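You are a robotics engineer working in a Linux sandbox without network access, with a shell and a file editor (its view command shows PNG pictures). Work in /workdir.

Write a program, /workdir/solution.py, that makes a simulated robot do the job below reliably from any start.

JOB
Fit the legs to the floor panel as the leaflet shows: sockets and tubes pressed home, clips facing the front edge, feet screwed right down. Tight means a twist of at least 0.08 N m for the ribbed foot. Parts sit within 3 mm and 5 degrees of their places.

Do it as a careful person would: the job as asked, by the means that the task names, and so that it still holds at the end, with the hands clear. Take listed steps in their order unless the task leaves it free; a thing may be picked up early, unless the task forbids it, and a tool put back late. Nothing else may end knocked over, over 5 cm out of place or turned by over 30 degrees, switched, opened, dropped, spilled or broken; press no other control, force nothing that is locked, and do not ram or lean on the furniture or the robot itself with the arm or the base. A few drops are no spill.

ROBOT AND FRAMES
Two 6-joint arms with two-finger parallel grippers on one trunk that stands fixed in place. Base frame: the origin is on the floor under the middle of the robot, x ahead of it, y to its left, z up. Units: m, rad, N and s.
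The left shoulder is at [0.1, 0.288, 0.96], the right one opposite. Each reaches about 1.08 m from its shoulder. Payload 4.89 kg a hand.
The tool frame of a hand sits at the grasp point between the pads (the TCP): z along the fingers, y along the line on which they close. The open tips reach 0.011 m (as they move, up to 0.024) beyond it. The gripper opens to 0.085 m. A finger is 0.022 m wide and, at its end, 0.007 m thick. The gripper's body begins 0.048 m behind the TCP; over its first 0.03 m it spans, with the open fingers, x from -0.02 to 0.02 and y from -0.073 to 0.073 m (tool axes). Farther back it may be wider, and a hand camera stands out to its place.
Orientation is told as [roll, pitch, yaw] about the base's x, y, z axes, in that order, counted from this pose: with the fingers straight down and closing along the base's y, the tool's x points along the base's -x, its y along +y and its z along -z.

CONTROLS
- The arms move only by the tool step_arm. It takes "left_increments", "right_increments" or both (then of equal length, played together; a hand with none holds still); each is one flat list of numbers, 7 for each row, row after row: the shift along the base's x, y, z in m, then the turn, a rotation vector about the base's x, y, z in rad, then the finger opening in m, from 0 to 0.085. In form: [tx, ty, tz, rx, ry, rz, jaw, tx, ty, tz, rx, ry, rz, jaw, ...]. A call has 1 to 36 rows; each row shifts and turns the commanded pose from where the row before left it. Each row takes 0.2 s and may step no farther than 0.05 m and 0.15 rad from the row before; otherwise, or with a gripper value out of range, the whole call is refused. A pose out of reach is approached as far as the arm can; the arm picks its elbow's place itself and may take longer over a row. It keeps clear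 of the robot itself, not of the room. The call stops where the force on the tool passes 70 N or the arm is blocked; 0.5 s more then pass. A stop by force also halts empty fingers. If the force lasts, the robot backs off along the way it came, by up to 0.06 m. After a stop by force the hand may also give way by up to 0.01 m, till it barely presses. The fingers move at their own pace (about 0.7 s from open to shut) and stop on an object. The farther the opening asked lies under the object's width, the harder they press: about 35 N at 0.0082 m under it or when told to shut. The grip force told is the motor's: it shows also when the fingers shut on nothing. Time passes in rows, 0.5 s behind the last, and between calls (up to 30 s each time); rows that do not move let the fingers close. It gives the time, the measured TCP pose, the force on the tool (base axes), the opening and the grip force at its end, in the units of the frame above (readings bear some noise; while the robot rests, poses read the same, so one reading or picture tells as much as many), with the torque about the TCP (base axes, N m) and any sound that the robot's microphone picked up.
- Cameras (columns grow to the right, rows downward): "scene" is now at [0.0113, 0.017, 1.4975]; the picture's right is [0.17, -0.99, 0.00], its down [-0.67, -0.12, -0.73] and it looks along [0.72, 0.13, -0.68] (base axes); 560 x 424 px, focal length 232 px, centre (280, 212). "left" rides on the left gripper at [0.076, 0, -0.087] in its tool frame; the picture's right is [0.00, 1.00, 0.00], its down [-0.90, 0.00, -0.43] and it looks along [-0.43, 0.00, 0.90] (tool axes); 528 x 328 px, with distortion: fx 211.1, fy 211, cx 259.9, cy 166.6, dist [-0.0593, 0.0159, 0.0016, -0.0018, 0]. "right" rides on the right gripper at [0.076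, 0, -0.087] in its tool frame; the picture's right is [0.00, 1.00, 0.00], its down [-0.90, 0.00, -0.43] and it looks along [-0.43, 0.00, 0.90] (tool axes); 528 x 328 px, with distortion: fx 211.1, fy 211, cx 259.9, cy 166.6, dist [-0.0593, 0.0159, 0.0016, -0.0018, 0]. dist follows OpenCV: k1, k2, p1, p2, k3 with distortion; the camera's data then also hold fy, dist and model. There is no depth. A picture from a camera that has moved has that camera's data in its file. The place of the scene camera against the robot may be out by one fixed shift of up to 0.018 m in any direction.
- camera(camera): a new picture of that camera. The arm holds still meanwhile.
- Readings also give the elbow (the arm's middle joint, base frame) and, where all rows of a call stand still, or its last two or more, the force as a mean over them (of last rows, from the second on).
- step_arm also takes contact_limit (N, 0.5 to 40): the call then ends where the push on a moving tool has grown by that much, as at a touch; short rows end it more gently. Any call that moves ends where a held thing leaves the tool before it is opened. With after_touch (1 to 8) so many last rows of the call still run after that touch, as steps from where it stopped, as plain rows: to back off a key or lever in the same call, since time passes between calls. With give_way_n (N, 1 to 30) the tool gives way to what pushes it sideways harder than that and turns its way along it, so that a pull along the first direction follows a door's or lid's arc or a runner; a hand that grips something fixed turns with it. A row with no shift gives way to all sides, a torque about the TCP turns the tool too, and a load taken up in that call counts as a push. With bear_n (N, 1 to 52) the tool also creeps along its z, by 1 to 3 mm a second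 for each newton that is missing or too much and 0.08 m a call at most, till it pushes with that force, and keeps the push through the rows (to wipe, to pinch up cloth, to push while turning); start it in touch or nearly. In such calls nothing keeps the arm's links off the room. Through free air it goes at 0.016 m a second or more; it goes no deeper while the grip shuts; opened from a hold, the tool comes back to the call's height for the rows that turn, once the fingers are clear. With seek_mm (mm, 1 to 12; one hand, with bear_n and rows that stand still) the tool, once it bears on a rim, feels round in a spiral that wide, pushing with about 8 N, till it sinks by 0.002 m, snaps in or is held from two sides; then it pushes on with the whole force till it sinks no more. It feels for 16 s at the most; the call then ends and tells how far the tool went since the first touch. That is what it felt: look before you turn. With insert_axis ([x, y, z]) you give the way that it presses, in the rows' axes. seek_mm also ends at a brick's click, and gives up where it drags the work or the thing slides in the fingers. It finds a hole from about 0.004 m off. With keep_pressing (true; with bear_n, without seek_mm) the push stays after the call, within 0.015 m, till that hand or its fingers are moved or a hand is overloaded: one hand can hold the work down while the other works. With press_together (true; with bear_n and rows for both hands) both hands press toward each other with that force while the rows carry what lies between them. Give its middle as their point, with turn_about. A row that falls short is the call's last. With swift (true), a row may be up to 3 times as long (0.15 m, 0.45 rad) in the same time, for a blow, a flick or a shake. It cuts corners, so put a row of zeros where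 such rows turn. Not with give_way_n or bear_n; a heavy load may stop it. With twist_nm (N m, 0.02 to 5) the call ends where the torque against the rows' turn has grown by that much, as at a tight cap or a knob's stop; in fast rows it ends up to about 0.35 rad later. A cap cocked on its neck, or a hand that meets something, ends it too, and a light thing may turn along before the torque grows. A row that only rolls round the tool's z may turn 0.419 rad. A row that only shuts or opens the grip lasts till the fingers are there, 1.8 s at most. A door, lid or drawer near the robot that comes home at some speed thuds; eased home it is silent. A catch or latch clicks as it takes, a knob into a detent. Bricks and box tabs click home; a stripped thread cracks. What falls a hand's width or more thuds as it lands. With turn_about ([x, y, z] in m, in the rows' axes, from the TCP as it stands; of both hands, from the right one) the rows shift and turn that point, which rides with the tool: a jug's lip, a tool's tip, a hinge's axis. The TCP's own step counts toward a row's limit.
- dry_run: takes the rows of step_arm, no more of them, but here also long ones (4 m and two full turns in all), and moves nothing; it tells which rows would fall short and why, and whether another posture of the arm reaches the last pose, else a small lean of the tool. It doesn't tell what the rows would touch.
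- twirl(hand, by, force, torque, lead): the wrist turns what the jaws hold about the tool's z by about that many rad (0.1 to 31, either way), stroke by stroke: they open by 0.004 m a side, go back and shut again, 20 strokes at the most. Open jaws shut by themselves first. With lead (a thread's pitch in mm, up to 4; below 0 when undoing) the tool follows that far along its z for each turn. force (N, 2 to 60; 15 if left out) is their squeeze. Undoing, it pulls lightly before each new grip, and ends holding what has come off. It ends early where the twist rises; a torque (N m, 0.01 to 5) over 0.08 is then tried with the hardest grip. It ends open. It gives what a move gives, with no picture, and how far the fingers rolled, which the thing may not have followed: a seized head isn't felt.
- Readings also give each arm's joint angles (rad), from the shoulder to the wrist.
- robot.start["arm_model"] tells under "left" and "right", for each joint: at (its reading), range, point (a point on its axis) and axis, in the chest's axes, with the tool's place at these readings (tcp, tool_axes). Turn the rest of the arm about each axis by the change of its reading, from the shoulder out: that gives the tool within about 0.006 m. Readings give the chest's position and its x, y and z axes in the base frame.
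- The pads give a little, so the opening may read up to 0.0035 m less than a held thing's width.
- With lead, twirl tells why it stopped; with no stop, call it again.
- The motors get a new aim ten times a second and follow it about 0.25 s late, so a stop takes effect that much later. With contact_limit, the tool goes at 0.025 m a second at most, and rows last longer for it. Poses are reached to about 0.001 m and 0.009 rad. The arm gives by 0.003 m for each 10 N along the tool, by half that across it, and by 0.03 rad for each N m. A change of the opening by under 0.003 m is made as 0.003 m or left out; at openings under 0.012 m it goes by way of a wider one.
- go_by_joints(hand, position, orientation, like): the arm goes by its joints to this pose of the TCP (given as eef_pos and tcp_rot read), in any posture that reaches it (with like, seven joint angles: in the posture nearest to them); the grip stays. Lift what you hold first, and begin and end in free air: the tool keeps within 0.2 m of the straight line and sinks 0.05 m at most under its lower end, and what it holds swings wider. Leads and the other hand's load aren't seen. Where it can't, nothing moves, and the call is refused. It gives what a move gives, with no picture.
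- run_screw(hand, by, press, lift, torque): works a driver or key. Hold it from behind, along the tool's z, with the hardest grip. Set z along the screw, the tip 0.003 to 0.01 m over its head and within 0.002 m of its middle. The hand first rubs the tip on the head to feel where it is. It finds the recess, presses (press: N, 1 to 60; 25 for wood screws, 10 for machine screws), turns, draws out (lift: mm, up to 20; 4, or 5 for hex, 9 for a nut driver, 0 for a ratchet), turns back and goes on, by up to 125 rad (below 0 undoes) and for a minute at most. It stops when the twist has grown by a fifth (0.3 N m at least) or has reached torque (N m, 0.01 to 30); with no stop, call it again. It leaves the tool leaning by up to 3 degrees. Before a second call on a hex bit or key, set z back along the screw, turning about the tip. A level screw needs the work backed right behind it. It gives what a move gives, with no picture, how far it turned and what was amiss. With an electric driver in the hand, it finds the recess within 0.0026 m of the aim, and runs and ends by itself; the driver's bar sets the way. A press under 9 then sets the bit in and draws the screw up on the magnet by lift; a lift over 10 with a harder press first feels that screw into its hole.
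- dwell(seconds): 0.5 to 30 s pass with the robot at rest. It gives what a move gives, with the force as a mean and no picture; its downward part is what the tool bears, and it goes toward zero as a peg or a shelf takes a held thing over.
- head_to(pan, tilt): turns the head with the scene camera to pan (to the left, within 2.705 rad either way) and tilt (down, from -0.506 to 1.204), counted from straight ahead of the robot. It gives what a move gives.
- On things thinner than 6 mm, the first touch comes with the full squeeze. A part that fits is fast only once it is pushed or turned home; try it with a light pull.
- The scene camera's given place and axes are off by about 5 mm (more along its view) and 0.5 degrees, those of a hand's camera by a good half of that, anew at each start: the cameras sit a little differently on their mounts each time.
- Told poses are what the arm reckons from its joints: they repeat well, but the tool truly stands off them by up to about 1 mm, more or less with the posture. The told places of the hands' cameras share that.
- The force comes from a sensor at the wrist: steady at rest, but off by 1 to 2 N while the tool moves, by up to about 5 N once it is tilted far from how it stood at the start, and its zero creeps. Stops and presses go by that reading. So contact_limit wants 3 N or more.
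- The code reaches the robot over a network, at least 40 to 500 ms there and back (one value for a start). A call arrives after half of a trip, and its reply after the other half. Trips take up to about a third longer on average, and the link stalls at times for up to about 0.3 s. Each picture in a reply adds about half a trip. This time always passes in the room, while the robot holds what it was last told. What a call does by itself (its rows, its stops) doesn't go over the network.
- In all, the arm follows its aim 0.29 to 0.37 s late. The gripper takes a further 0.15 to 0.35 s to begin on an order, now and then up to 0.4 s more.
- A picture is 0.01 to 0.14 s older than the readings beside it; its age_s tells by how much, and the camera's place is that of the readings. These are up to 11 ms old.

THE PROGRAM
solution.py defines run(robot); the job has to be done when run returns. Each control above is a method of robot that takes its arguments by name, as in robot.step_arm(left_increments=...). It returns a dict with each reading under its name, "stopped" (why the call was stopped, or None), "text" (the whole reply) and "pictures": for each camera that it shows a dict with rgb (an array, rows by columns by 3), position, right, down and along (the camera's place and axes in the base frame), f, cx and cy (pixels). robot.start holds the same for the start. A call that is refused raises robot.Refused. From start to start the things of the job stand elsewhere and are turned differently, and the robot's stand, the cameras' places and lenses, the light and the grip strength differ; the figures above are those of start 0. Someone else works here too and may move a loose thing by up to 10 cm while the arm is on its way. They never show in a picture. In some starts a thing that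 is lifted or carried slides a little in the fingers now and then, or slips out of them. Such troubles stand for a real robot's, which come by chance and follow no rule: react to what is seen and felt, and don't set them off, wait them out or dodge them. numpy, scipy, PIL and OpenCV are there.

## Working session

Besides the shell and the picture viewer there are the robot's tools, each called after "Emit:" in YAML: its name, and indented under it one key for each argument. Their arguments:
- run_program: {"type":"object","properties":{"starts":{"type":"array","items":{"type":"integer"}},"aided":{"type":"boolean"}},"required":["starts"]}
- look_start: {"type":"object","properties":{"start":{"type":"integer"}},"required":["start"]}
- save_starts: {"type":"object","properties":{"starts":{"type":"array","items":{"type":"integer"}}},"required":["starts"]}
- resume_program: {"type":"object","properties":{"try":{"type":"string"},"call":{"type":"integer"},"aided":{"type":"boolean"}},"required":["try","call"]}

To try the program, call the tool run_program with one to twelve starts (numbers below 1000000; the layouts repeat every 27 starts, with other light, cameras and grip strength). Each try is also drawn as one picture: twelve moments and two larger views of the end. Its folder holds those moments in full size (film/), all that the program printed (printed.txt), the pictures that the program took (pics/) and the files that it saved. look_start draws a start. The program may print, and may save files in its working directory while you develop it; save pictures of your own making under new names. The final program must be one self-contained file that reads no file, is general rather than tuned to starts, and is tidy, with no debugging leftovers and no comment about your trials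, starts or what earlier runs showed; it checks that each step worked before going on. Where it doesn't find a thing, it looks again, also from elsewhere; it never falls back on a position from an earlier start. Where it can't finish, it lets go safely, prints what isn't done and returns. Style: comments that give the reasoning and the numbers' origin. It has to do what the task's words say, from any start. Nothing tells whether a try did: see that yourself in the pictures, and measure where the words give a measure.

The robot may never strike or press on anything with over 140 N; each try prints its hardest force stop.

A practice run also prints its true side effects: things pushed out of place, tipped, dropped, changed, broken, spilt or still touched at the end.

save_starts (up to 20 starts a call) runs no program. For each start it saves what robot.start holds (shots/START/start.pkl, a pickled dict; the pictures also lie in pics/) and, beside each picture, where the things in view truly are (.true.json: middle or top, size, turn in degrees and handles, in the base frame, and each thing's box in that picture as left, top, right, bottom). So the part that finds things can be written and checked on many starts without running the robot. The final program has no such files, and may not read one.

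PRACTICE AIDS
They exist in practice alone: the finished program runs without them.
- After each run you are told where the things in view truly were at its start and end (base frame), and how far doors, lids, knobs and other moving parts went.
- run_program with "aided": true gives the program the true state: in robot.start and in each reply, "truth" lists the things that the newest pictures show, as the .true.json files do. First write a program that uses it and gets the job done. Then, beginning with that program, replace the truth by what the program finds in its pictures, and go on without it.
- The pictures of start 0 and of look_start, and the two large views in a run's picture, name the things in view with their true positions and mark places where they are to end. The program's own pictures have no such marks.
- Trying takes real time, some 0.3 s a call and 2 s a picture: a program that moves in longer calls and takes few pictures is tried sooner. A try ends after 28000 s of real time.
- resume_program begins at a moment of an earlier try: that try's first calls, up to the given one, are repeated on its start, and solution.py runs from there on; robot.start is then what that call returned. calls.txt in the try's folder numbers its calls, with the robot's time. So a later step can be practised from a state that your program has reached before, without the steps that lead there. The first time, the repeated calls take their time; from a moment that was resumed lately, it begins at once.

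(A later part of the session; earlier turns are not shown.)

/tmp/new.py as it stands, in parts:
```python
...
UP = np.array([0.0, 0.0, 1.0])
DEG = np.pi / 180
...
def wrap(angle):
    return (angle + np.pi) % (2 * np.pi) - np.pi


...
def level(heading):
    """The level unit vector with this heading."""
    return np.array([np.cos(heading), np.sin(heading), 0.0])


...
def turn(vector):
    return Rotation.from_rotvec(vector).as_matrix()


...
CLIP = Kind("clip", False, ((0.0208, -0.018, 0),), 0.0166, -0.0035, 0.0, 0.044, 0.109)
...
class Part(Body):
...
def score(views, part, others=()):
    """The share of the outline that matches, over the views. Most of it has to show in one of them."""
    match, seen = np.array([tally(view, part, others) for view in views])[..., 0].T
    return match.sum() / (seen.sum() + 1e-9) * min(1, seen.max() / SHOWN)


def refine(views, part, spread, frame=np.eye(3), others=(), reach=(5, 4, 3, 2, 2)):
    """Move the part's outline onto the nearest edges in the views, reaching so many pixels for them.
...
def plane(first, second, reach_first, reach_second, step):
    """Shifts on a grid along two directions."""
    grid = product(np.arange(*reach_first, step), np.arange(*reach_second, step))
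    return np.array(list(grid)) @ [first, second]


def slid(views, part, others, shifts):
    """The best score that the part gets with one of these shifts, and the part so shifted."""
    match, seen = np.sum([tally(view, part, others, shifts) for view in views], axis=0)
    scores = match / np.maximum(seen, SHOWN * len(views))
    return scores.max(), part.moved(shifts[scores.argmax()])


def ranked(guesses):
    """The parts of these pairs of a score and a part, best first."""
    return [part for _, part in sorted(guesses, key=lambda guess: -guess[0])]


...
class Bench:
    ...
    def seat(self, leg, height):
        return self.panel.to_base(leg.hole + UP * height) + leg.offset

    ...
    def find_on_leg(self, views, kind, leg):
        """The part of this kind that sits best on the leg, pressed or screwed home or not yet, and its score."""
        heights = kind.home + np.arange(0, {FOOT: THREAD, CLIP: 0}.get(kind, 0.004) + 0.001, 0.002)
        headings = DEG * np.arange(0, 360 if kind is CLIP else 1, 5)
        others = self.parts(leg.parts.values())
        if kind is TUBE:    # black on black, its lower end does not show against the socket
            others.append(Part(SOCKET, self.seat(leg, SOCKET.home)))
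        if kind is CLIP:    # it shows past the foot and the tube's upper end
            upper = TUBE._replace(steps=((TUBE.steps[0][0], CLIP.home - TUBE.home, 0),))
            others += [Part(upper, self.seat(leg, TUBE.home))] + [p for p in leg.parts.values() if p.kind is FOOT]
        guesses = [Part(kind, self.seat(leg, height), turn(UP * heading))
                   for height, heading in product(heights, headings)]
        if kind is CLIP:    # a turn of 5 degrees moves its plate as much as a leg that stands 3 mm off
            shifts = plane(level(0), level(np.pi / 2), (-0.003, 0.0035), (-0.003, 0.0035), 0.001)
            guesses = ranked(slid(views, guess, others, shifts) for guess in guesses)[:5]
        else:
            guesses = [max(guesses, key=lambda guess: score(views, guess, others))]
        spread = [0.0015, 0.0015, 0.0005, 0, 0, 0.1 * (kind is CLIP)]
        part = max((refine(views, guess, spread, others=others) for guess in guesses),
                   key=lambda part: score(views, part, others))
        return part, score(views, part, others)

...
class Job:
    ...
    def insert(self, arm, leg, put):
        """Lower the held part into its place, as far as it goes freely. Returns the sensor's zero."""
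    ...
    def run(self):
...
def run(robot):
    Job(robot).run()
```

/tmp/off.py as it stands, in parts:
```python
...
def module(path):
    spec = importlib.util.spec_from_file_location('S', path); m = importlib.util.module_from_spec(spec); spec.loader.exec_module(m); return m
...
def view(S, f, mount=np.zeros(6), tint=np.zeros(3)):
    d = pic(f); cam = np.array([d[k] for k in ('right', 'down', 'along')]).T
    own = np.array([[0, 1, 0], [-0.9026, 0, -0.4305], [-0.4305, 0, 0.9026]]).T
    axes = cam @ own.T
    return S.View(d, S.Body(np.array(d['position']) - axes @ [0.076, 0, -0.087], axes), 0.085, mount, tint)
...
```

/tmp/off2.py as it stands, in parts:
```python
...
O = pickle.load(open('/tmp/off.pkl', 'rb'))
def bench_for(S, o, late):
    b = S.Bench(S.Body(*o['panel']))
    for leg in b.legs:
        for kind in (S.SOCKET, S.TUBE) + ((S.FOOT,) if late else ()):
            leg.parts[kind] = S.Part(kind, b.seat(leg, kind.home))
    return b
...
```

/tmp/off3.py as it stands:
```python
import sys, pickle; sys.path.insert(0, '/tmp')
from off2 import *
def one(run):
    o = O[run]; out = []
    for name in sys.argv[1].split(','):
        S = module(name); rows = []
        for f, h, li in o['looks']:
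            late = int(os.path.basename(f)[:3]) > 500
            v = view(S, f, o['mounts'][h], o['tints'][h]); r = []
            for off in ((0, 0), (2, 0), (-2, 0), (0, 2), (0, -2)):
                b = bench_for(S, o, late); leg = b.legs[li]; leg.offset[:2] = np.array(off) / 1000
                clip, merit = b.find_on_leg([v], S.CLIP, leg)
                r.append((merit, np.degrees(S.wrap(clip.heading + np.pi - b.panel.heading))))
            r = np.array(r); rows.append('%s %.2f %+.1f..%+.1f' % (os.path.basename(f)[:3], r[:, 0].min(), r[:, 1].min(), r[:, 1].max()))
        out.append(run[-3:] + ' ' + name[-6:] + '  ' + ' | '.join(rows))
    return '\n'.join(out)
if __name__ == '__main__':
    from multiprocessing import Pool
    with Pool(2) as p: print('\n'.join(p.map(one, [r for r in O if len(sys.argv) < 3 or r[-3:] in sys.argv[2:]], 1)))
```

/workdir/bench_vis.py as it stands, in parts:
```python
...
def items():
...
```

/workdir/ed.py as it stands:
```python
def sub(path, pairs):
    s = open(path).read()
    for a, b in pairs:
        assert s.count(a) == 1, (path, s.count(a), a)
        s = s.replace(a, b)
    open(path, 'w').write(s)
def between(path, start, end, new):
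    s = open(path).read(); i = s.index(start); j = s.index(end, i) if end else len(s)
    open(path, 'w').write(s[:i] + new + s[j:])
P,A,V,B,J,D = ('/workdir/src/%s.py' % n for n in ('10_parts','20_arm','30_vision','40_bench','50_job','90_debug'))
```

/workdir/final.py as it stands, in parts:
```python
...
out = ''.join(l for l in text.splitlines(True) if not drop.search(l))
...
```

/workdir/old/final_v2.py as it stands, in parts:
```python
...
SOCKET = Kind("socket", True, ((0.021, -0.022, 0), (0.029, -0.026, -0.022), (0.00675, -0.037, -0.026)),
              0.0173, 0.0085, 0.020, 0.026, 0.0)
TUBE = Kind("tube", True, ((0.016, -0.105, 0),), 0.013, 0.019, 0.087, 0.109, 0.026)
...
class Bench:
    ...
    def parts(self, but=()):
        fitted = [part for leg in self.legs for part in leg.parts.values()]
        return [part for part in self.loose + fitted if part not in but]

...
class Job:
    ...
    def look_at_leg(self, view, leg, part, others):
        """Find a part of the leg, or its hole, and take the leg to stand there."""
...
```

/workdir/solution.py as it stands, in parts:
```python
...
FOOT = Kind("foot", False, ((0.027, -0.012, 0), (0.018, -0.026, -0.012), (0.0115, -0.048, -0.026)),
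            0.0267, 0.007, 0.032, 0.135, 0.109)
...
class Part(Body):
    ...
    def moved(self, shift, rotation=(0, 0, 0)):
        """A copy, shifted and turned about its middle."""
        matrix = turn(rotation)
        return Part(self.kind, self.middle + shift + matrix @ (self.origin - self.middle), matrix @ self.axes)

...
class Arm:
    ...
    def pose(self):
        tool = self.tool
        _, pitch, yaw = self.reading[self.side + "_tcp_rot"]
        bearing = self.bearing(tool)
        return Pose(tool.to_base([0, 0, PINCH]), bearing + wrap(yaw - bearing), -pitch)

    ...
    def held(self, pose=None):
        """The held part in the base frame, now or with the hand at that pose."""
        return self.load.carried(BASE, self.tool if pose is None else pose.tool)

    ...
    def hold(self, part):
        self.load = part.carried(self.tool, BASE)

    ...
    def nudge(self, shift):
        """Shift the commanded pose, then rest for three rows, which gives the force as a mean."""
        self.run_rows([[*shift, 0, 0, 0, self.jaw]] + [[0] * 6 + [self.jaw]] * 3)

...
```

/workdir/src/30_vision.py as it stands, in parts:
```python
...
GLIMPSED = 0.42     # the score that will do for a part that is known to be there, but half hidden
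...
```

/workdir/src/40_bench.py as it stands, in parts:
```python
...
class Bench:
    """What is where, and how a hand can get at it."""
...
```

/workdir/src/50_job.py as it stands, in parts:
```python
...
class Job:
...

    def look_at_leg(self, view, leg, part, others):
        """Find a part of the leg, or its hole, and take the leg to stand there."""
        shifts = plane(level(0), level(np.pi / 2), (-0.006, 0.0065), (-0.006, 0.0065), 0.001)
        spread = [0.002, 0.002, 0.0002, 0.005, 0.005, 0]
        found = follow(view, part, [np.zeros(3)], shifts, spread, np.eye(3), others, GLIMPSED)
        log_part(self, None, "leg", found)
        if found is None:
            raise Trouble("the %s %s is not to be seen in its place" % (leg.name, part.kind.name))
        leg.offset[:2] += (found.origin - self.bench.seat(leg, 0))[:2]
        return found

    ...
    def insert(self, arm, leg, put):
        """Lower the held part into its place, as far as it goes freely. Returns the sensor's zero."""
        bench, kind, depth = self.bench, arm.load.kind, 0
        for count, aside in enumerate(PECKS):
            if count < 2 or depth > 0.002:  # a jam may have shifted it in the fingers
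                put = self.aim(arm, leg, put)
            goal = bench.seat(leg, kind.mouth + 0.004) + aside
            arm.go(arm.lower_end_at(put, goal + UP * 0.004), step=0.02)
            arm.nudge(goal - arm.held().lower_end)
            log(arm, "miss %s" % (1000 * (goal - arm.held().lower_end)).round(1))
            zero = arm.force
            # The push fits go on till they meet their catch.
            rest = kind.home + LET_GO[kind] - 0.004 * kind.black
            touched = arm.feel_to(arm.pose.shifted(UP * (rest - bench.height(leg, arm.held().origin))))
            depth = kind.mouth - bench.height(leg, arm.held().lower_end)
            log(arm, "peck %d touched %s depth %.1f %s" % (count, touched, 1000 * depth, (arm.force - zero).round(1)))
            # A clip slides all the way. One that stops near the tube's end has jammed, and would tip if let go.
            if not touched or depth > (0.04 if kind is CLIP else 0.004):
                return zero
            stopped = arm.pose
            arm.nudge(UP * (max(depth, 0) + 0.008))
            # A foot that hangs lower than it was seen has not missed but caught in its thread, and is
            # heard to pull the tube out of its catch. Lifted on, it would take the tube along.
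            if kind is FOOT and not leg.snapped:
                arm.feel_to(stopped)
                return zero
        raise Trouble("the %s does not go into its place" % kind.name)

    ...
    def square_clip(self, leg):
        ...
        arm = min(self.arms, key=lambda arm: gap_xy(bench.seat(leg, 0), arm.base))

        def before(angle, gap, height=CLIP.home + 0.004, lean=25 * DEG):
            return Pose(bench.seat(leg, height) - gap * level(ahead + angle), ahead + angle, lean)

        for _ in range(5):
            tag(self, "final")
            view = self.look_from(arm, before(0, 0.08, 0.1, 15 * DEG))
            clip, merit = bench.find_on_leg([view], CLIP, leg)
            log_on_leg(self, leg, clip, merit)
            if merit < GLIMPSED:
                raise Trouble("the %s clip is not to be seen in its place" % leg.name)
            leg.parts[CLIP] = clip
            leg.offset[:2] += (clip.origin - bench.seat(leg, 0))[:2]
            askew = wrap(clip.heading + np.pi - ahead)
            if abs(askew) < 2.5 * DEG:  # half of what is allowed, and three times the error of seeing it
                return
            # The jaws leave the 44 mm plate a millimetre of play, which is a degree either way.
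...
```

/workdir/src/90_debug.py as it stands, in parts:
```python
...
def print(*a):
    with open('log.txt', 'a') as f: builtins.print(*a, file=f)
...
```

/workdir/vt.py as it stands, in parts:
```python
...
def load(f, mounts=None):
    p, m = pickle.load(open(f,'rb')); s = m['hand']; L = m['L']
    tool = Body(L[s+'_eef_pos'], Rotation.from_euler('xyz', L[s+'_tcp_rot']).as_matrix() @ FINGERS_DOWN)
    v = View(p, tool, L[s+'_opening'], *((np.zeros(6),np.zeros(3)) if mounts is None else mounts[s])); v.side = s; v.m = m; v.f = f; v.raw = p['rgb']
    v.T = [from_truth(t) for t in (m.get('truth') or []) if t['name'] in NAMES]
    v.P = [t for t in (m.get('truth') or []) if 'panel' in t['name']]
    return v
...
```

```bash
cd /workdir && ./py - <<'EOF'
from ed import *
sub(B, [('''        guesses = [Part(kind, self.seat(leg, height), turn(UP * heading))
                   for height, heading in product(heights, headings)]
        if kind is CLIP:    # a turn of 5 degrees moves its plate as much as a leg that stands 3 mm off
            shifts = plane(level(0), level(np.pi / 2), (-0.003, 0.0035), (-0.003, 0.0035), 0.001)
            guesses = ranked(slid(views, guess, others, shifts) for guess in guesses)[:5]
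        else:
            guesses = [max(guesses, key=lambda guess: score(views, guess, others))]
        spread = [0.0015, 0.0015, 0.0005, 0, 0, 0.1 * (kind is CLIP)]
        part = max((refine(views, guess, spread, others=others) for guess in guesses),
                   key=lambda part: score(views, part, others))
''', '''
        def merit(part):
            # A clip is put on facing the front. In shade its plate is so faint that the ring scores
            # much the same without it, so a heading over 20 degrees off has to be clearly better.
            askew = kind is CLIP and abs(wrap(part.heading + np.pi - self.panel.heading)) > 20 * DEG
            return score(views, part, others) - 0.1 * askew

        guesses = [Part(kind, self.seat(leg, height), turn(UP * heading))
                   for height, heading in product(heights, headings)]
        if kind is CLIP:    # a leg that stands 3 mm off moves the plate as much as a turn of 5 degrees
            shifts = plane(level(0), level(np.pi / 2), (-0.003, 0.0035), (-0.003, 0.0035), 0.001)
            guesses = [slid(views, guess, others, shifts)[1] for guess in guesses]
        guesses = sorted(guesses, key=merit, reverse=True)[:5 if kind is CLIP else 1]
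        spread = [0.0015, 0.0015, 0.0005, 0, 0, 0.1 * (kind is CLIP)]
        part = max((refine(views, guess, spread, others=others) for guess in guesses), key=merit)
''')])
EOF
python3 final.py /tmp/new.py && cat > /tmp/off5.py <<'EOF'
import sys, pickle; sys.path.insert(0, '/tmp')
from off2 import *
def one(run):
    o = O[run]; out = []
    fs = sorted(f for f in glob.glob(run + '/pics/*.png'))[18:]
    names = ''.join('L' if 'left' in os.path.basename(f) else 'R' for f in fs); nums = [int(os.path.basename(f)[:3]) for f in fs]
    for i in range(len(fs) - 5):
        if names[i:i+6] == 'LLLRRR' and nums[i+5] - nums[i] <= 13 and nums[i] > 250:
            for name in sys.argv[1].split(','):
                S = module(name); vs = [view(S, f, o['mounts'][k > 2], o['tints'][k > 2]) for k, f in ((int(k), f) for k, f in enumerate(fs[i:i+6]))] if 0 else [view(S, f, o['mounts'][int(k > 2)], o['tints'][int(k > 2)]) for k, f in enumerate(fs[i:i+6])]
                b = bench_for(S, o, nums[i] > 500); r = []
                for leg in b.legs[2:]:
                    clip, merit = b.find_on_leg(vs, S.CLIP, leg)
                    r.append('%s %.2f %+.0f' % (leg.name, merit, np.degrees(S.wrap(clip.heading + np.pi - b.panel.heading))))
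                out.append('%s %d %s  %s' % (run[-3:], nums[i], name[-6:], ' | '.join(r)))
    return '\n'.join(out)
if __name__ == '__main__':
    from multiprocessing import Pool
    with Pool(2) as p: print('\n'.join(p.map(one, [r for r in O if r[-3:] in sys.argv[2:]], 1)))
EOF
export OMP_NUM_THREADS=1; time python3 /tmp/off3.py /tmp/new.py 228 223 201 226 215 200 218 231 207 204; time python3 /tmp/off5.py old/final_v2.py,/tmp/new.py 211 214 217 222 223 224 228 230
```

```text
never used: {}
undefined: set()
1724 lines; long: []
200 new.py  302 0.63 -0.2..+0.1 | 319 0.65 -1.6..-1.4 | 706 0.64 -0.6..-0.0 | 708 0.66 -0.6..-0.2
201 new.py  292 0.52 -0.2..+0.3 | 311 0.60 -6.5..-5.7 | 319 0.58 +1.1..+1.8 | 623 0.52 -1.3..-0.8 | 625 0.56 +0.8..+1.8
204 new.py  269 0.58 -1.2..-0.9 | 287 0.60 -5.7..-4.9 | 295 0.65 -1.8..-1.0 | 592 0.64 +0.3..+0.8 | 601 0.64 -4.0..-3.6 | 612 0.72 -0.4..-0.2 | 614 0.71 -1.4..-1.1 | 622 0.65 -0.4..-0.0
207 new.py  289 0.59 +0.3..+0.7 | 305 0.61 -4.5..-3.9 | 314 0.65 -0.8..-0.2 | 657 0.59 -2.7..-2.4 | 665 0.58 -2.7..-2.1 | 667 0.61 -0.9..-0.0
215 new.py  283 0.56 -4.4..-2.8 | 293 0.57 +0.9..+1.4 | 309 0.57 -1.6..-0.7 | 603 0.55 -1.0..-0.5 | 605 0.58 -1.0..-0.7
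218 new.py  294 0.55 -5.1..+3.1 | 303 0.60 -0.9..-0.4 | 319 0.64 -1.0..+0.3 | 658 0.59 -4.1..-3.4 | 668 0.57 +0.5..+0.9 | 676 0.61 +0.8..+1.1 | 678 0.59 -0.3..+0.1
223 new.py  330 0.49 -2.0..+11.4 | 346 0.57 -5.2..-4.7 | 354 0.59 +0.9..+1.9 | 917 0.44 -10.6..-1.8 | 926 0.43 -10.4..+3.3 | 934 0.39 +1.9..+3.5 | 936 0.57 +1.5..+1.7
226 new.py  297 0.57 +2.6..+7.9 | 307 0.58 +1.0..+1.8 | 323 0.55 -1.7..-0.7 | 728 0.54 +2.0..+2.4 | 730 0.60 -2.3..-1.3
228 new.py  339 0.53 +0.3..+1.1 | 359 0.52 -5.2..+0.3 | 380 0.53 +0.7..+8.1 | 396 0.55 -1.3..-0.4 | 772 0.52 -5.5..+5.0 | 784 0.55 +0.8..+160.7 | 792 0.54 +0.4..+7.3 | 800 0.61 -158.7..+2.0 | 808 0.54 -161.6..+1.3 | 834 0.54 +0.5..+0.9 | 845 0.53 +0.6..+1.1 | 847 0.57 -5.7..-4.6 | 855 0.47 -1.5..+6.0
231 new.py  276 0.58 -1.7..-0.8 | 292 0.63 -1.4..-1.2 | 590 0.59 -3.5..-3.2 | 598 0.66 -3.2..-2.6 | 606 0.60 -8.2..-1.5 | 608 0.64 -1.5..-0.7
211 287 _v2.py  front right 0.15 -76 | front left 0.17 +81
211 287 new.py  front right 0.21 +0 | front left 0.26 -2
214 274 _v2.py  front right 0.15 -82 | front left 0.16 -92
214 274 new.py  front right 0.23 -1 | front left 0.24 -1
217 299 _v2.py  front right 0.13 -86 | front left 0.15 +84
217 299 new.py  front right 0.22 +1 | front left 0.25 -1
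222 278 _v2.py  front right 0.14 -81 | front left 0.16 +83
222 278 new.py  front right 0.22 -0 | front left 0.23 -6
223 296 _v2.py  front right 0.16 +11 | front left 0.15 -111
223 296 new.py  front right 0.23 -0 | front left 0.22 -1
224 298 _v2.py  front right 0.55 -1 | front left 0.18 -110
224 298 new.py  front right 0.56 -3 | front left 0.26 -0
228 282 _v2.py  front right 0.16 +12 | front left 0.22 +0
228 282 new.py  front right 0.23 +1 | front left 0.22 +1
228 344 _v2.py  front right 0.56 +1 | front left 0.17 -125
228 344 new.py  front right 0.59 +7 | front left 0.22 -0
228 365 _v2.py  front right 0.57 +1 | front left 0.14 -86
228 365 new.py  front right 0.59 +8 | front left 0.23 +0
228 819 _v2.py  front right 0.53 +1 | front left 0.63 -5
228 819 new.py  front right 0.61 +2 | front left 0.63 -5
230 276 _v2.py  front right 0.18 +4 | front left 0.17 -90
230 276 new.py  front right 0.22 +0 | front left 0.28 -0
230 351 _v2.py  front right 0.55 -2 | front left 0.17 +81
230 351 new.py  front right 0.60 -2 | front left 0.24 -1
real	1m25.888s
user	2m37.259s
sys	0m0.316s

real	0m53.747s
user	1m32.430s
sys	0m0.436s
```

```bash
cd /workdir && cat > /tmp/off6.py <<'EOF'
import sys, pickle; sys.path.insert(0, '/tmp')
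from off2 import *
def fit(S, b, v, leg, top, pos, pen):
    upper = S.TUBE._replace(steps=((0.016, S.CLIP.home - S.TUBE.home, 0),))
    others = b.parts(leg.parts.values()) + [S.Part(upper, b.seat(leg, S.TUBE.home))] + [p for p in leg.parts.values() if p.kind is S.FOOT]
    ask = lambda p: S.wrap(p.heading + np.pi - b.panel.heading)
    merit = lambda p: S.score([v], p, others) - pen * (abs(ask(p)) > 20 * S.DEG)
    if not hasattr(leg, 'gs'):
        leg.gs = sorted((S.Part(S.CLIP, b.seat(leg, S.CLIP.home), S.turn(S.UP * a * S.DEG)) for a in range(0, 360, 5)), key=merit, reverse=True)
    p = max((S.refine([v], g, [pos, pos, 0.0005, 0, 0, 0.1], others=others) for g in leg.gs[:top]), key=merit)
    return S.score([v], p, others), np.degrees(ask(p))
VAR = [(1, 0.0015, 0.1), (3, 0.0015, 0.1), (3, 0.0005, 0.1)]
def one(run):
    o = O[run]; S = module('/workdir/old/final_v2.py'); out = []
    for f, h, li in o['looks']:
        late = int(os.path.basename(f)[:3]) > 500
        v = view(S, f, o['mounts'][h], o['tints'][h]); r = []; ss = []
        for off in ((0, 0), (2, 0), (-2, 0), (0, 2), (0, -2)):
            b = bench_for(S, o, late); leg = b.legs[li]; leg.offset[:2] = np.array(off) / 1000
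            j = S.Job.__new__(S.Job); j.bench = b
            front = S.Part(S.CLIP, b.seat(leg, S.CLIP.home), S.turn(S.UP * (b.panel.heading + np.pi)))
            others = b.parts([leg.parts[S.SOCKET], leg.parts[S.TUBE]]) + [front]
            try:
                s = j.look_at_leg(v, leg, S.Part(S.SOCKET, b.seat(leg, S.SOCKET.home)), others); sc = S.score([v], s, others)
            except S.Trouble: sc = 0
            ss.append((sc, *(leg.offset[:2] * 1000)))
            r.append([fit(S, b, v, leg, *x) for x in VAR])
        out.append((run[-3:], os.path.basename(f)[:3], np.array(ss), np.array(r)))
    return out
if __name__ == '__main__':
    from multiprocessing import Pool
    with Pool(2) as p: R = sum(p.map(one, [r for r in O if len(sys.argv) < 2 or r[-3:] in sys.argv[1:]], 1), [])
    pickle.dump(R, open('/tmp/off6.pkl', 'wb'))
    for run, n, ss, r in R:
        if np.ptp(r[:, :, 1], axis=0).max() > 1.5 or r[:, :, 0].min() < 0.47 or ss[:, 0].min() < 0.5 or run == '228':
            print(run, n, 'sock %.2f' % ss[:, 0].min(), ss[0, 1:].round(1), np.ptp(ss[:, 1:], axis=0).round(1), ' | '.join('%.2f %+.1f..%+.1f' % (r[:, k, 0].min(), r[:, k, 1].min(), r[:, k, 1].max()) for k in range(len(VAR))))
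    print(len(R), 'unsteady', [(sum(np.ptp(r[:, k, 1]) > 2 for *_, r in R), sum(r[:, k, 0].min() < 0.42 for *_, r in R)) for k in range(len(VAR))])
EOF
export OMP_NUM_THREADS=1; time python3 /tmp/off6.py 228 223 201 226 215 200 218 231 207 204
```

```text
200 302 sock 0.00 [-0.2 -0.2] [2.  2.2] 0.62 -0.3..+0.1 | 0.63 -0.3..+0.2 | 0.35 -0.2..+0.3
200 319 sock 0.00 [-0.   0.1] [2.2 0.1] 0.64 -1.8..-1.5 | 0.64 -2.1..-1.5 | 0.66 -2.4..-1.4
200 706 sock 0.00 [0. 0.] [2.1 4. ] 0.64 -0.3..+0.1 | 0.64 -0.4..+0.1 | 0.45 -2.5..-0.1
200 708 sock 0.43 [-0.   0.5] [0.4 0.1] 0.66 -0.4..-0.2 | 0.66 -0.5..-0.0 | 0.65 -0.3..-0.0
201 292 sock 0.43 [1.3 0.1] [0.4 0.3] 0.52 -0.0..+0.2 | 0.52 -0.1..+0.3 | 0.52 -0.1..+0.0
201 311 sock 0.00 [ 0.9 -0. ] [1. 2.] 0.60 -6.6..-6.0 | 0.60 -12.5..-6.3 | 0.52 -6.9..-5.7
201 319 sock 0.00 [0.9 0.2] [1.1 1.9] 0.59 +1.4..+1.6 | 0.59 +1.3..+1.6 | 0.39 +0.7..+2.1
201 623 sock 0.42 [1.3 0.5] [0.6 0.4] 0.53 -1.0..-0.8 | 0.53 -1.1..-0.8 | 0.53 -1.2..-0.8
201 625 sock 0.00 [1.3 0.1] [1.5 1.9] 0.45 +0.9..+4.6 | 0.46 +0.9..+1.3 | 0.40 +1.0..+5.9
204 269 sock 0.00 [0.7 0.1] [0.9 2.3] 0.58 -1.1..-0.9 | 0.58 -1.3..-0.7 | 0.56 -1.4..-0.8
204 287 sock 0.00 [ 0.4 -0. ] [2.7 2. ] 0.60 -5.6..-5.1 | 0.60 -10.1..-5.3 | 0.52 -7.4..-5.6
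204 295 sock 0.00 [ 0.1 -0.1] [0.3 1.9] 0.65 -1.8..-1.5 | 0.65 -1.8..-1.5 | 0.58 -2.2..-1.5
204 592 sock 0.00 [0. 0.] [2.6 3.4] 0.64 -0.1..+0.6 | 0.64 -0.1..+0.4 | 0.40 -0.7..+0.4
204 601 sock 0.00 [0. 0.] [3. 3.] 0.63 -4.3..-3.7 | 0.63 -4.3..-3.7 | 0.45 -5.1..-3.3
204 612 sock 0.00 [0. 0.] [2.4 3.3] 0.63 -0.6..-0.2 | 0.63 -0.6..-0.2 | 0.35 -1.5..-0.4
204 614 sock 0.00 [0. 0.] [4.  2.7] 0.61 -1.8..-1.3 | 0.62 -2.2..-1.3 | 0.34 -2.5..-1.0
204 622 sock 0.00 [0. 0.] [4. 4.] 0.39 -0.5..+7.5 | 0.64 -9.4..-0.2 | 0.42 -8.0..+8.0
207 289 sock 0.00 [-0.2  0.8] [2. 2.] 0.48 -6.9..+0.5 | 0.59 +0.1..+0.5 | 0.56 -0.1..+1.3
207 305 sock 0.00 [-0.3  0.5] [2.  2.5] 0.61 -4.3..-4.2 | 0.61 -4.5..-3.9 | 0.57 -5.1..-4.1
207 314 sock 0.42 [0.5 0.5] [0.4 0.3] 0.63 -0.7..-0.5 | 0.64 -0.9..-0.7 | 0.61 -1.5..-0.6
207 657 sock 0.43 [0.1 1.7] [0.5 0.3] 0.59 -2.4..-2.3 | 0.59 -2.6..-2.4 | 0.59 -2.5..-2.3
207 665 sock 0.00 [0.3 1.7] [2.5 1.7] 0.57 -2.8..-2.2 | 0.58 -2.4..-2.2 | 0.53 -3.2..-2.1
207 667 sock 0.00 [0.5 1.3] [4.  3.3] 0.34 -8.8..-0.4 | 0.48 -8.4..-0.2 | 0.38 -7.4..+8.1
215 283 sock 0.00 [0.  0.6] [2.3 2.6] 0.47 -7.9..-4.0 | 0.56 -4.3..-3.8 | 0.50 -5.0..-3.5
215 293 sock 0.42 [0.1 0.4] [0.5 0.2] 0.57 +0.8..+1.0 | 0.58 +0.6..+0.7 | 0.57 +0.7..+1.0
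215 309 sock 0.00 [0.6 0. ] [0.9 2.1] 0.57 -1.3..-1.1 | 0.57 -1.5..-1.2 | 0.44 -2.3..-0.8
215 603 sock 0.00 [0.5 0.9] [2.7 0.9] 0.57 -0.9..-0.5 | 0.57 -0.9..-0.4 | 0.56 -1.1..-0.5
215 605 sock 0.00 [0. 0.] [4.  2.6] 0.58 -1.4..-0.6 | 0.58 -1.4..-0.8 | 0.36 -4.1..-0.4
218 294 sock 0.00 [0. 0.] [2.2 2. ] 0.49 -4.3..+3.2 | 0.49 -4.3..+3.0 | 0.48 -4.6..+3.5
218 303 sock 0.00 [-0.   0.5] [0.4 2.6] 0.60 -1.0..-0.6 | 0.60 -1.0..-0.4 | 0.40 -1.4..-0.4
218 319 sock 0.00 [0.7 0.5] [2.8 2.5] 0.64 -0.8..-0.1 | 0.64 -1.0..+0.1 | 0.53 -7.5..+0.5
218 658 sock 0.00 [0.4 1.1] [2.4 3.1] 0.57 -4.2..-3.7 | 0.57 -4.2..-3.6 | 0.38 -4.9..-3.3
218 668 sock 0.00 [0. 0.] [2.5 4. ] 0.49 -6.5..+0.9 | 0.49 -6.5..+0.9 | 0.42 -6.3..+0.8
218 676 sock 0.00 [0. 0.] [4. 4.] 0.36 -6.1..+1.2 | 0.44 -10.1..+1.0 | 0.45 -0.4..+3.2
218 678 sock 0.00 [0. 0.] [2.8 4. ] 0.59 -0.5..+0.1 | 0.59 -0.5..-0.0 | 0.41 -6.6..+0.7
223 330 sock 0.45 [1.8 0.2] [0.4 0.1] 0.59 -1.6..-1.5 | 0.60 -2.2..-1.8 | 0.60 -1.9..-1.7
223 346 sock 0.00 [ 1.2 -0.1] [1.4 2.1] 0.57 -5.2..-4.7 | 0.57 -5.2..-4.6 | 0.47 -10.7..-4.4
223 354 sock 0.43 [ 1.6 -0.1] [0.4 0.2] 0.59 +1.4..+1.5 | 0.59 +1.4..+1.8 | 0.60 +2.0..+2.2
223 917 sock 0.43 [2.1 0.6] [0.4 0.3] 0.60 -2.1..-1.8 | 0.60 -2.1..-1.9 | 0.60 -2.0..-1.8
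223 926 sock 0.00 [2.3 0.1] [4.6 2. ] 0.39 +1.8..+2.4 | 0.43 -7.3..+2.0 | 0.34 -19.1..+8.4
223 934 sock 0.00 [0. 0.] [4.1 2. ] 0.43 -7.7..+2.2 | 0.51 +2.0..+2.5 | 0.32 +2.0..+8.1
223 936 sock 0.00 [1.6 0. ] [1.8 2. ] 0.36 +1.5..+7.3 | 0.47 +0.9..+1.8 | 0.37 +1.8..+8.2
226 297 sock 0.00 [0.7 0.1] [0.9 2. ] 0.46 +2.6..+2.8 | 0.46 +2.6..+2.8 | 0.34 +2.8..+7.5
226 307 sock 0.00 [0. 0.] [2.9 4. ] 0.48 -6.4..+1.3 | 0.58 +0.8..+1.3 | 0.41 -7.5..+1.4
226 323 sock 0.00 [0. 0.] [4. 4.] 0.55 -1.4..-1.0 | 0.55 -1.7..-0.7 | 0.45 -2.5..-0.3
226 728 sock 0.45 [0.4 0.4] [0.4 0.2] 0.53 +2.0..+2.1 | 0.54 +2.2..+2.4 | 0.54 +2.1..+2.4
226 730 sock 0.00 [0. 0.] [2.6 4. ] 0.58 -2.3..-1.6 | 0.60 -2.3..-1.6 | 0.45 -2.7..-1.4
228 339 sock 0.00 [0.7 0.3] [2.9 0.4] 0.44 +0.2..+7.1 | 0.44 +0.1..+7.1 | 0.48 -6.1..+0.6
228 359 sock 0.00 [1. 0.] [1.2 2. ] 0.52 -0.3..+0.5 | 0.52 -0.3..+0.5 | 0.39 -0.1..+0.7
228 380 sock 0.42 [ 0.7 -0.1] [0.3 0.3] 0.53 +0.9..+1.0 | 0.53 +0.6..+1.0 | 0.53 +0.6..+1.1
228 396 sock 0.00 [0.8 0.2] [1.  2.2] 0.48 -4.6..-0.6 | 0.56 -1.3..-0.9 | 0.45 -1.9..-0.8
228 772 sock 0.00 [0. 0.] [3.5 3.7] 0.52 -6.1..-5.4 | 0.52 -5.6..-5.2 | 0.38 -11.2..-5.1
228 784 sock 0.43 [1.3 1.1] [0.4 0.2] 0.54 +0.9..+1.2 | 0.54 +1.1..+1.3 | 0.53 -0.5..+1.2
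228 792 sock 0.00 [1.1 1.2] [1.3 0.9] 0.55 +0.4..+0.6 | 0.60 +0.4..+0.7 | 0.43 +0.1..+1.2
228 800 sock 0.00 [1.2 1. ] [3.4 2. ] 0.39 +1.5..+1.8 | 0.44 +1.5..+9.5 | 0.41 +1.7..+9.5
228 808 sock 0.00 [1.3 1.4] [3.5 2. ] 0.40 +0.9..+2.7 | 0.42 -6.1..+7.4 | 0.41 -1.6..+1.8
228 834 sock 0.00 [1.2 1.3] [3.4 2. ] 0.48 -4.8..+1.1 | 0.48 -4.8..+1.1 | 0.43 -8.5..+1.3
228 845 sock 0.00 [1.2 1.5] [3.4 2. ] 0.44 +1.1..+5.7 | 0.44 -6.6..+5.7 | 0.43 -7.6..+2.0
228 847 sock 0.00 [0. 0.] [4.  3.2] 0.53 -6.7..-4.9 | 0.53 -10.4..-5.0 | 0.42 -10.0..-4.9
228 855 sock 0.00 [1.4 1.5] [1.6 0.6] 0.50 -6.9..-1.0 | 0.62 -1.9..-1.2 | 0.53 -1.7..-0.4
231 276 sock 0.42 [ 0.6 -0.4] [0.4 0.1] 0.57 -1.2..-0.9 | 0.58 -1.2..-1.2 | 0.59 -1.6..-1.4
231 292 sock 0.00 [ 0.1 -0.2] [0.4 1.9] 0.62 -1.4..-1.2 | 0.63 -1.4..-1.2 | 0.60 -1.8..-1.1
231 590 sock 0.00 [0. 0.] [2.7 3.5] 0.61 -3.5..-3.4 | 0.61 -3.8..-3.4 | 0.39 -6.5..-3.4
231 598 sock 0.00 [0. 0.] [2.6 3.1] 0.59 -3.1..-2.7 | 0.59 -2.9..-2.6 | 0.34 -3.5..-2.6
231 606 sock 0.00 [0. 0.] [2.7 3. ] 0.51 -8.3..-1.5 | 0.59 -2.0..-1.5 | 0.36 -4.2..-0.3
231 608 sock 0.00 [0. 0.] [2.9 3. ] 0.65 -1.5..-1.1 | 0.65 -1.5..-1.2 | 0.35 -3.0..-1.1
66 unsteady [(np.int64(17), np.int64(7)), (np.int64(14), np.int64(1)), (np.int64(26), np.int64(26))]
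real	0m51.041s
user	1m33.454s
sys	0m0.257s
```

```bash
cd /workdir && sed -i 's|^VAR = .*|VAR = [(1, 0.0015, 0.0), (1, 0.0015, 0.1)]|; s|S = module(./workdir/old/final_v2.py.); out = \[\]|S = module("/workdir/old/final_v2.py"); out = []; S.GLIMPSED = 0.1|; s|ss\[:, 0\].min() < 0.5 or|ss[:, 0].min() < 0.36 or|' /tmp/off6.py && export OMP_NUM_THREADS=1; time python3 /tmp/off6.py; python3 - <<'EOF'
import pickle, numpy as np
R = pickle.load(open('/tmp/off6.pkl','rb'))
print('socket min', min(ss[:,0].min() for _,_,ss,_ in R), 'clip min', min(r[:,1,0].min() for *_,r in R))
last = {}
for run, n, ss, r in R: last.setdefault(run, []).append('%s %+.1f' % (n, np.median(r[:,1,1])))
for k, v in last.items(): print(k, v[-3:], end='; ')
EOF
```

```text
225 312 sock 0.43 [-1.4 -3.1] [0.4 0.3] 0.49 -5.0..-0.2 | 0.49 -5.0..-0.2
228 339 sock 0.40 [0.7 0.3] [0.4 0.2] 0.53 +0.2..+0.5 | 0.53 +0.2..+0.5
228 359 sock 0.41 [1. 0.] [0.4 0.3] 0.52 -0.3..-0.0 | 0.52 -0.3..-0.0
228 380 sock 0.42 [ 0.7 -0.1] [0.3 0.3] 0.53 +0.9..+1.0 | 0.53 +0.9..+1.0
228 396 sock 0.39 [0.8 0.2] [0.4 0.2] 0.56 -0.8..-0.6 | 0.56 -0.8..-0.6
228 772 sock 0.40 [1.3 1.7] [0.4 0.2] 0.55 -5.5..-5.3 | 0.55 -5.5..-5.3
228 784 sock 0.43 [1.3 1.1] [0.4 0.2] 0.54 +0.9..+1.2 | 0.54 +0.9..+1.2
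228 792 sock 0.40 [1.1 1.2] [0.5 0.2] 0.55 +0.4..+0.5 | 0.55 +0.4..+0.5
228 800 sock 0.40 [1.2 1. ] [0.5 0.1] 0.54 +1.5..+1.8 | 0.54 +1.5..+1.8
228 808 sock 0.38 [1.3 1.4] [0.4 0.1] 0.54 +0.9..+1.0 | 0.54 +0.9..+1.0
228 834 sock 0.39 [1.2 1.3] [0.4 0.2] 0.54 +0.8..+0.9 | 0.54 +0.8..+0.9
228 845 sock 0.39 [1.2 1.5] [0.4 0.3] 0.53 +1.0..+1.2 | 0.53 +1.0..+1.2
228 847 sock 0.36 [1.5 1.3] [0.4 0.2] 0.56 -5.0..-4.9 | 0.56 -5.0..-4.9
228 855 sock 0.41 [1.4 1.5] [0.4 0.5] 0.54 -1.1..-1.0 | 0.54 -1.1..-1.0
166 unsteady [(np.int64(1), np.int64(0)), (np.int64(1), np.int64(0))]
socket min 0.35538786554035284 clip min 0.4871618316187556
200 ['319 -1.5', '706 -0.2', '708 -0.4']; 201 ['319 +1.5', '623 -0.9', '625 +1.0']; 202 ['306 +0.1', '701 -1.0', '703 +0.0']; 203 ['579 -3.8', '589 +0.5', '591 +0.2']; 204 ['612 -0.3', '614 -1.2', '622 -0.5']; 205 ['308 +0.3', '799 +0.2', '801 +0.6']; 206 ['311 +1.4', '666 +0.3', '668 +2.1']; 207 ['657 -2.4', '665 -2.3', '667 -0.6']; 208 ['601 -0.5', '603 +3.0', '612 +0.5']; 209 ['323 +0.0', '735 +0.6', '737 +0.5']; 210 ['296 +0.0', '566 -2.2', '568 -0.4']; 211 ['343 +0.4', '792 -0.9', '794 +0.6']; 212 ['306 +0.4', '602 -2.0', '604 +1.5']; 213 ['306 -2.1', '729 -2.3', '731 -2.0']; 214 ['322 -1.6', '660 +1.3', '662 -2.3']; 215 ['309 -1.2', '603 -0.5', '605 -0.7']; 216 ['294 +0.2', '687 +0.7', '689 -0.1']; 217 ['353 -0.8', '713 -0.9', '715 -0.8']; 218 ['668 +0.8', '676 +1.1', '678 +0.1']; 219 ['301 -0.5', '589 -0.8', '591 -0.7']; 220 ['633 -2.7', '641 +0.3', '643 +2.0']; 221 ['334 -0.6', '657 -1.2', '659 -0.8']; 222 ['337 -0.4', '807 -1.8', '809 -1.1']; 223 ['926 +1.8', '934 +2.0', '936 +1.7']; 224 ['329 -0.9', '806 -1.6', '808 -0.9']; 225 ['312 -0.3', '330 -1.2']; 226 ['323 -1.2', '728 +2.0', '730 -1.7']; 227 ['309 +1.5', '602 -1.0', '604 +2.1']; 228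 ['845 +1.1', '847 -4.9', '855 -1.1']; 229 ['707 -2.8', '715 +1.3', '717 +1.0']; 230 ['396 -2.3', '665 -1.3', '668 -2.3']; 231 ['598 -2.8', '606 -1.5', '608 -1.1']; real	1m38.580s
user	3m8.579s
sys	0m0.577s
```

```bash
cd /workdir && cp old/src_v6/30_vision.py old/src_v6/40_bench.py old/src_v6/50_job.py src/ && grep -n "def look_at_leg" -A12 src/50_job.py && ./py - <<'EOF'
from ed import *
sub(J, [('''                return zero
            arm.nudge(UP * (max(depth, 0) + 0.008))
''', '''                return zero
            stopped = arm.pose
            arm.nudge(UP * (max(depth, 0) + 0.008))
            # A foot that hangs lower than it was seen has not missed but caught in its thread, and is
            # heard to pull the tube out of its catch. Lifted on, it would take the tube along.
            if kind is FOOT and not leg.snapped:
                arm.feel_to(stopped)
                return zero
'''),
('def look_at_leg(self, view, leg, part, others):', 'def look_at_leg(self, view, leg, part, others, least=GLIMPSED):'),
('shifts, spread, np.eye(3), others, GLIMPSED)', 'shifts, spread, np.eye(3), others, least)'),
('''            clip, merit = bench.find_on_leg([view], CLIP, leg)
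''', '''            # A leg that stands 3 mm off moves the plate as much as a turn of 5 degrees, and in shade the clip
            # is too faint to tell which it is. So the socket, of which a third shows, places the leg first.
            hiding = bench.parts([leg.parts[kind] for kind in (SOCKET, TUBE, CLIP)])
            hiding.append(Part(CLIP, bench.seat(leg, CLIP.home), turn(UP * (ahead + np.pi))))
            self.look_at_leg(view, leg, Part(SOCKET, bench.seat(leg, SOCKET.home)), hiding, least=0.25)
            clip, merit = bench.find_on_leg([view], CLIP, leg)
''')])
EOF
python3 final.py old/final_v3.py && diff old/final_v2.py old/final_v3.py; cp old/final_v3.py solution.py && cat >> solution.py <<'EOF'


# test rig: see each foot 3 mm higher in the hand than it is
_look, _feel, _insert, _on_leg = Job.look_in_hand, Arm.feel_to, Job.insert, Bench.find_on_leg
def look_in_hand(self, arm, view):
    _look(self, arm, view)
    if arm.load.kind is FOOT:
        arm.hold(arm.held().moved(UP * 0.003))
def feel_to(self, pose, limit=4.0):
    t = _feel(self, pose, limit)
    if self.load is not None and self.load.kind is FOOT:
        print('feel', t, 'short %.1f' % (1000 * (self.pose.point - pose.point)[2]), self.force, self.sounds[-2:], end=' // ')
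    return t
def insert(self, arm, leg, put):
    z = _insert(self, arm, leg, put)
    if arm.load.kind is FOOT: print(leg.name, 'in')
    return z
def on_leg(self, views, kind, leg):
    p, m = _on_leg(self, views, kind, leg)
    if len(views) == 1: print('clip', leg.name, '%.2f %+.1f' % (m, wrap(p.heading + np.pi - self.panel.heading) / DEG))
    return p, m
Job.look_in_hand, Arm.feel_to, Job.insert, Bench.find_on_leg = look_in_hand, feel_to, insert, on_leg
EOF
python3 -c "import solution"
```

```text
162:    def look_at_leg(self, view, leg, part, others):
163-        """Find a part of the leg, or its hole, and take the leg to stand there."""
164-        shifts = plane(level(0), level(np.pi / 2), (-0.006, 0.0065), (-0.006, 0.0065), 0.001)
165-        spread = [0.002, 0.002, 0.0002, 0.005, 0.005, 0]
166-        found = follow(view, part, [np.zeros(3)], shifts, spread, np.eye(3), others, GLIMPSED)
167-        log_part(self, None, "leg", found)
168-        if found is None:
169-            raise Trouble("the %s %s is not to be seen in its place" % (leg.name, part.kind.name))
170-        leg.offset[:2] += (found.origin - self.bench.seat(leg, 0))[:2]
171-        return found
172-
173-    # ---- taking a part to its place
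174-
never used: {}
undefined: set()
1717 lines; long: []
1334c1334
<     def look_at_leg(self, view, leg, part, others):
---
>     def look_at_leg(self, view, leg, part, others, least=GLIMPSED):
1338c1338
<         found = follow(view, part, [np.zeros(3)], shifts, spread, np.eye(3), others, GLIMPSED)
---
>         found = follow(view, part, [np.zeros(3)], shifts, spread, np.eye(3), others, least)
1426a1427
>             stopped = arm.pose
1427a1429,1433
>             # A foot that hangs lower than it was seen has not missed but caught in its thread, and is
>             # heard to pull the tube out of its catch. Lifted on, it would take the tube along.
>             if kind is FOOT and not leg.snapped:
>                 arm.feel_to(stopped)
>                 return zero
1597a1604,1608
>             # A leg that stands 3 mm off moves the plate as much as a turn of 5 degrees, and in shade the clip
>             # is too faint to tell which it is. So the socket, of which a third shows, places the leg first.
>             hiding = bench.parts([leg.parts[kind] for kind in (SOCKET, TUBE, CLIP)])
>             hiding.append(Part(CLIP, bench.seat(leg, CLIP.home), turn(UP * (ahead + np.pi))))
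>             self.look_at_leg(view, leg, Part(SOCKET, bench.seat(leg, SOCKET.home)), hiding, least=0.25)
```

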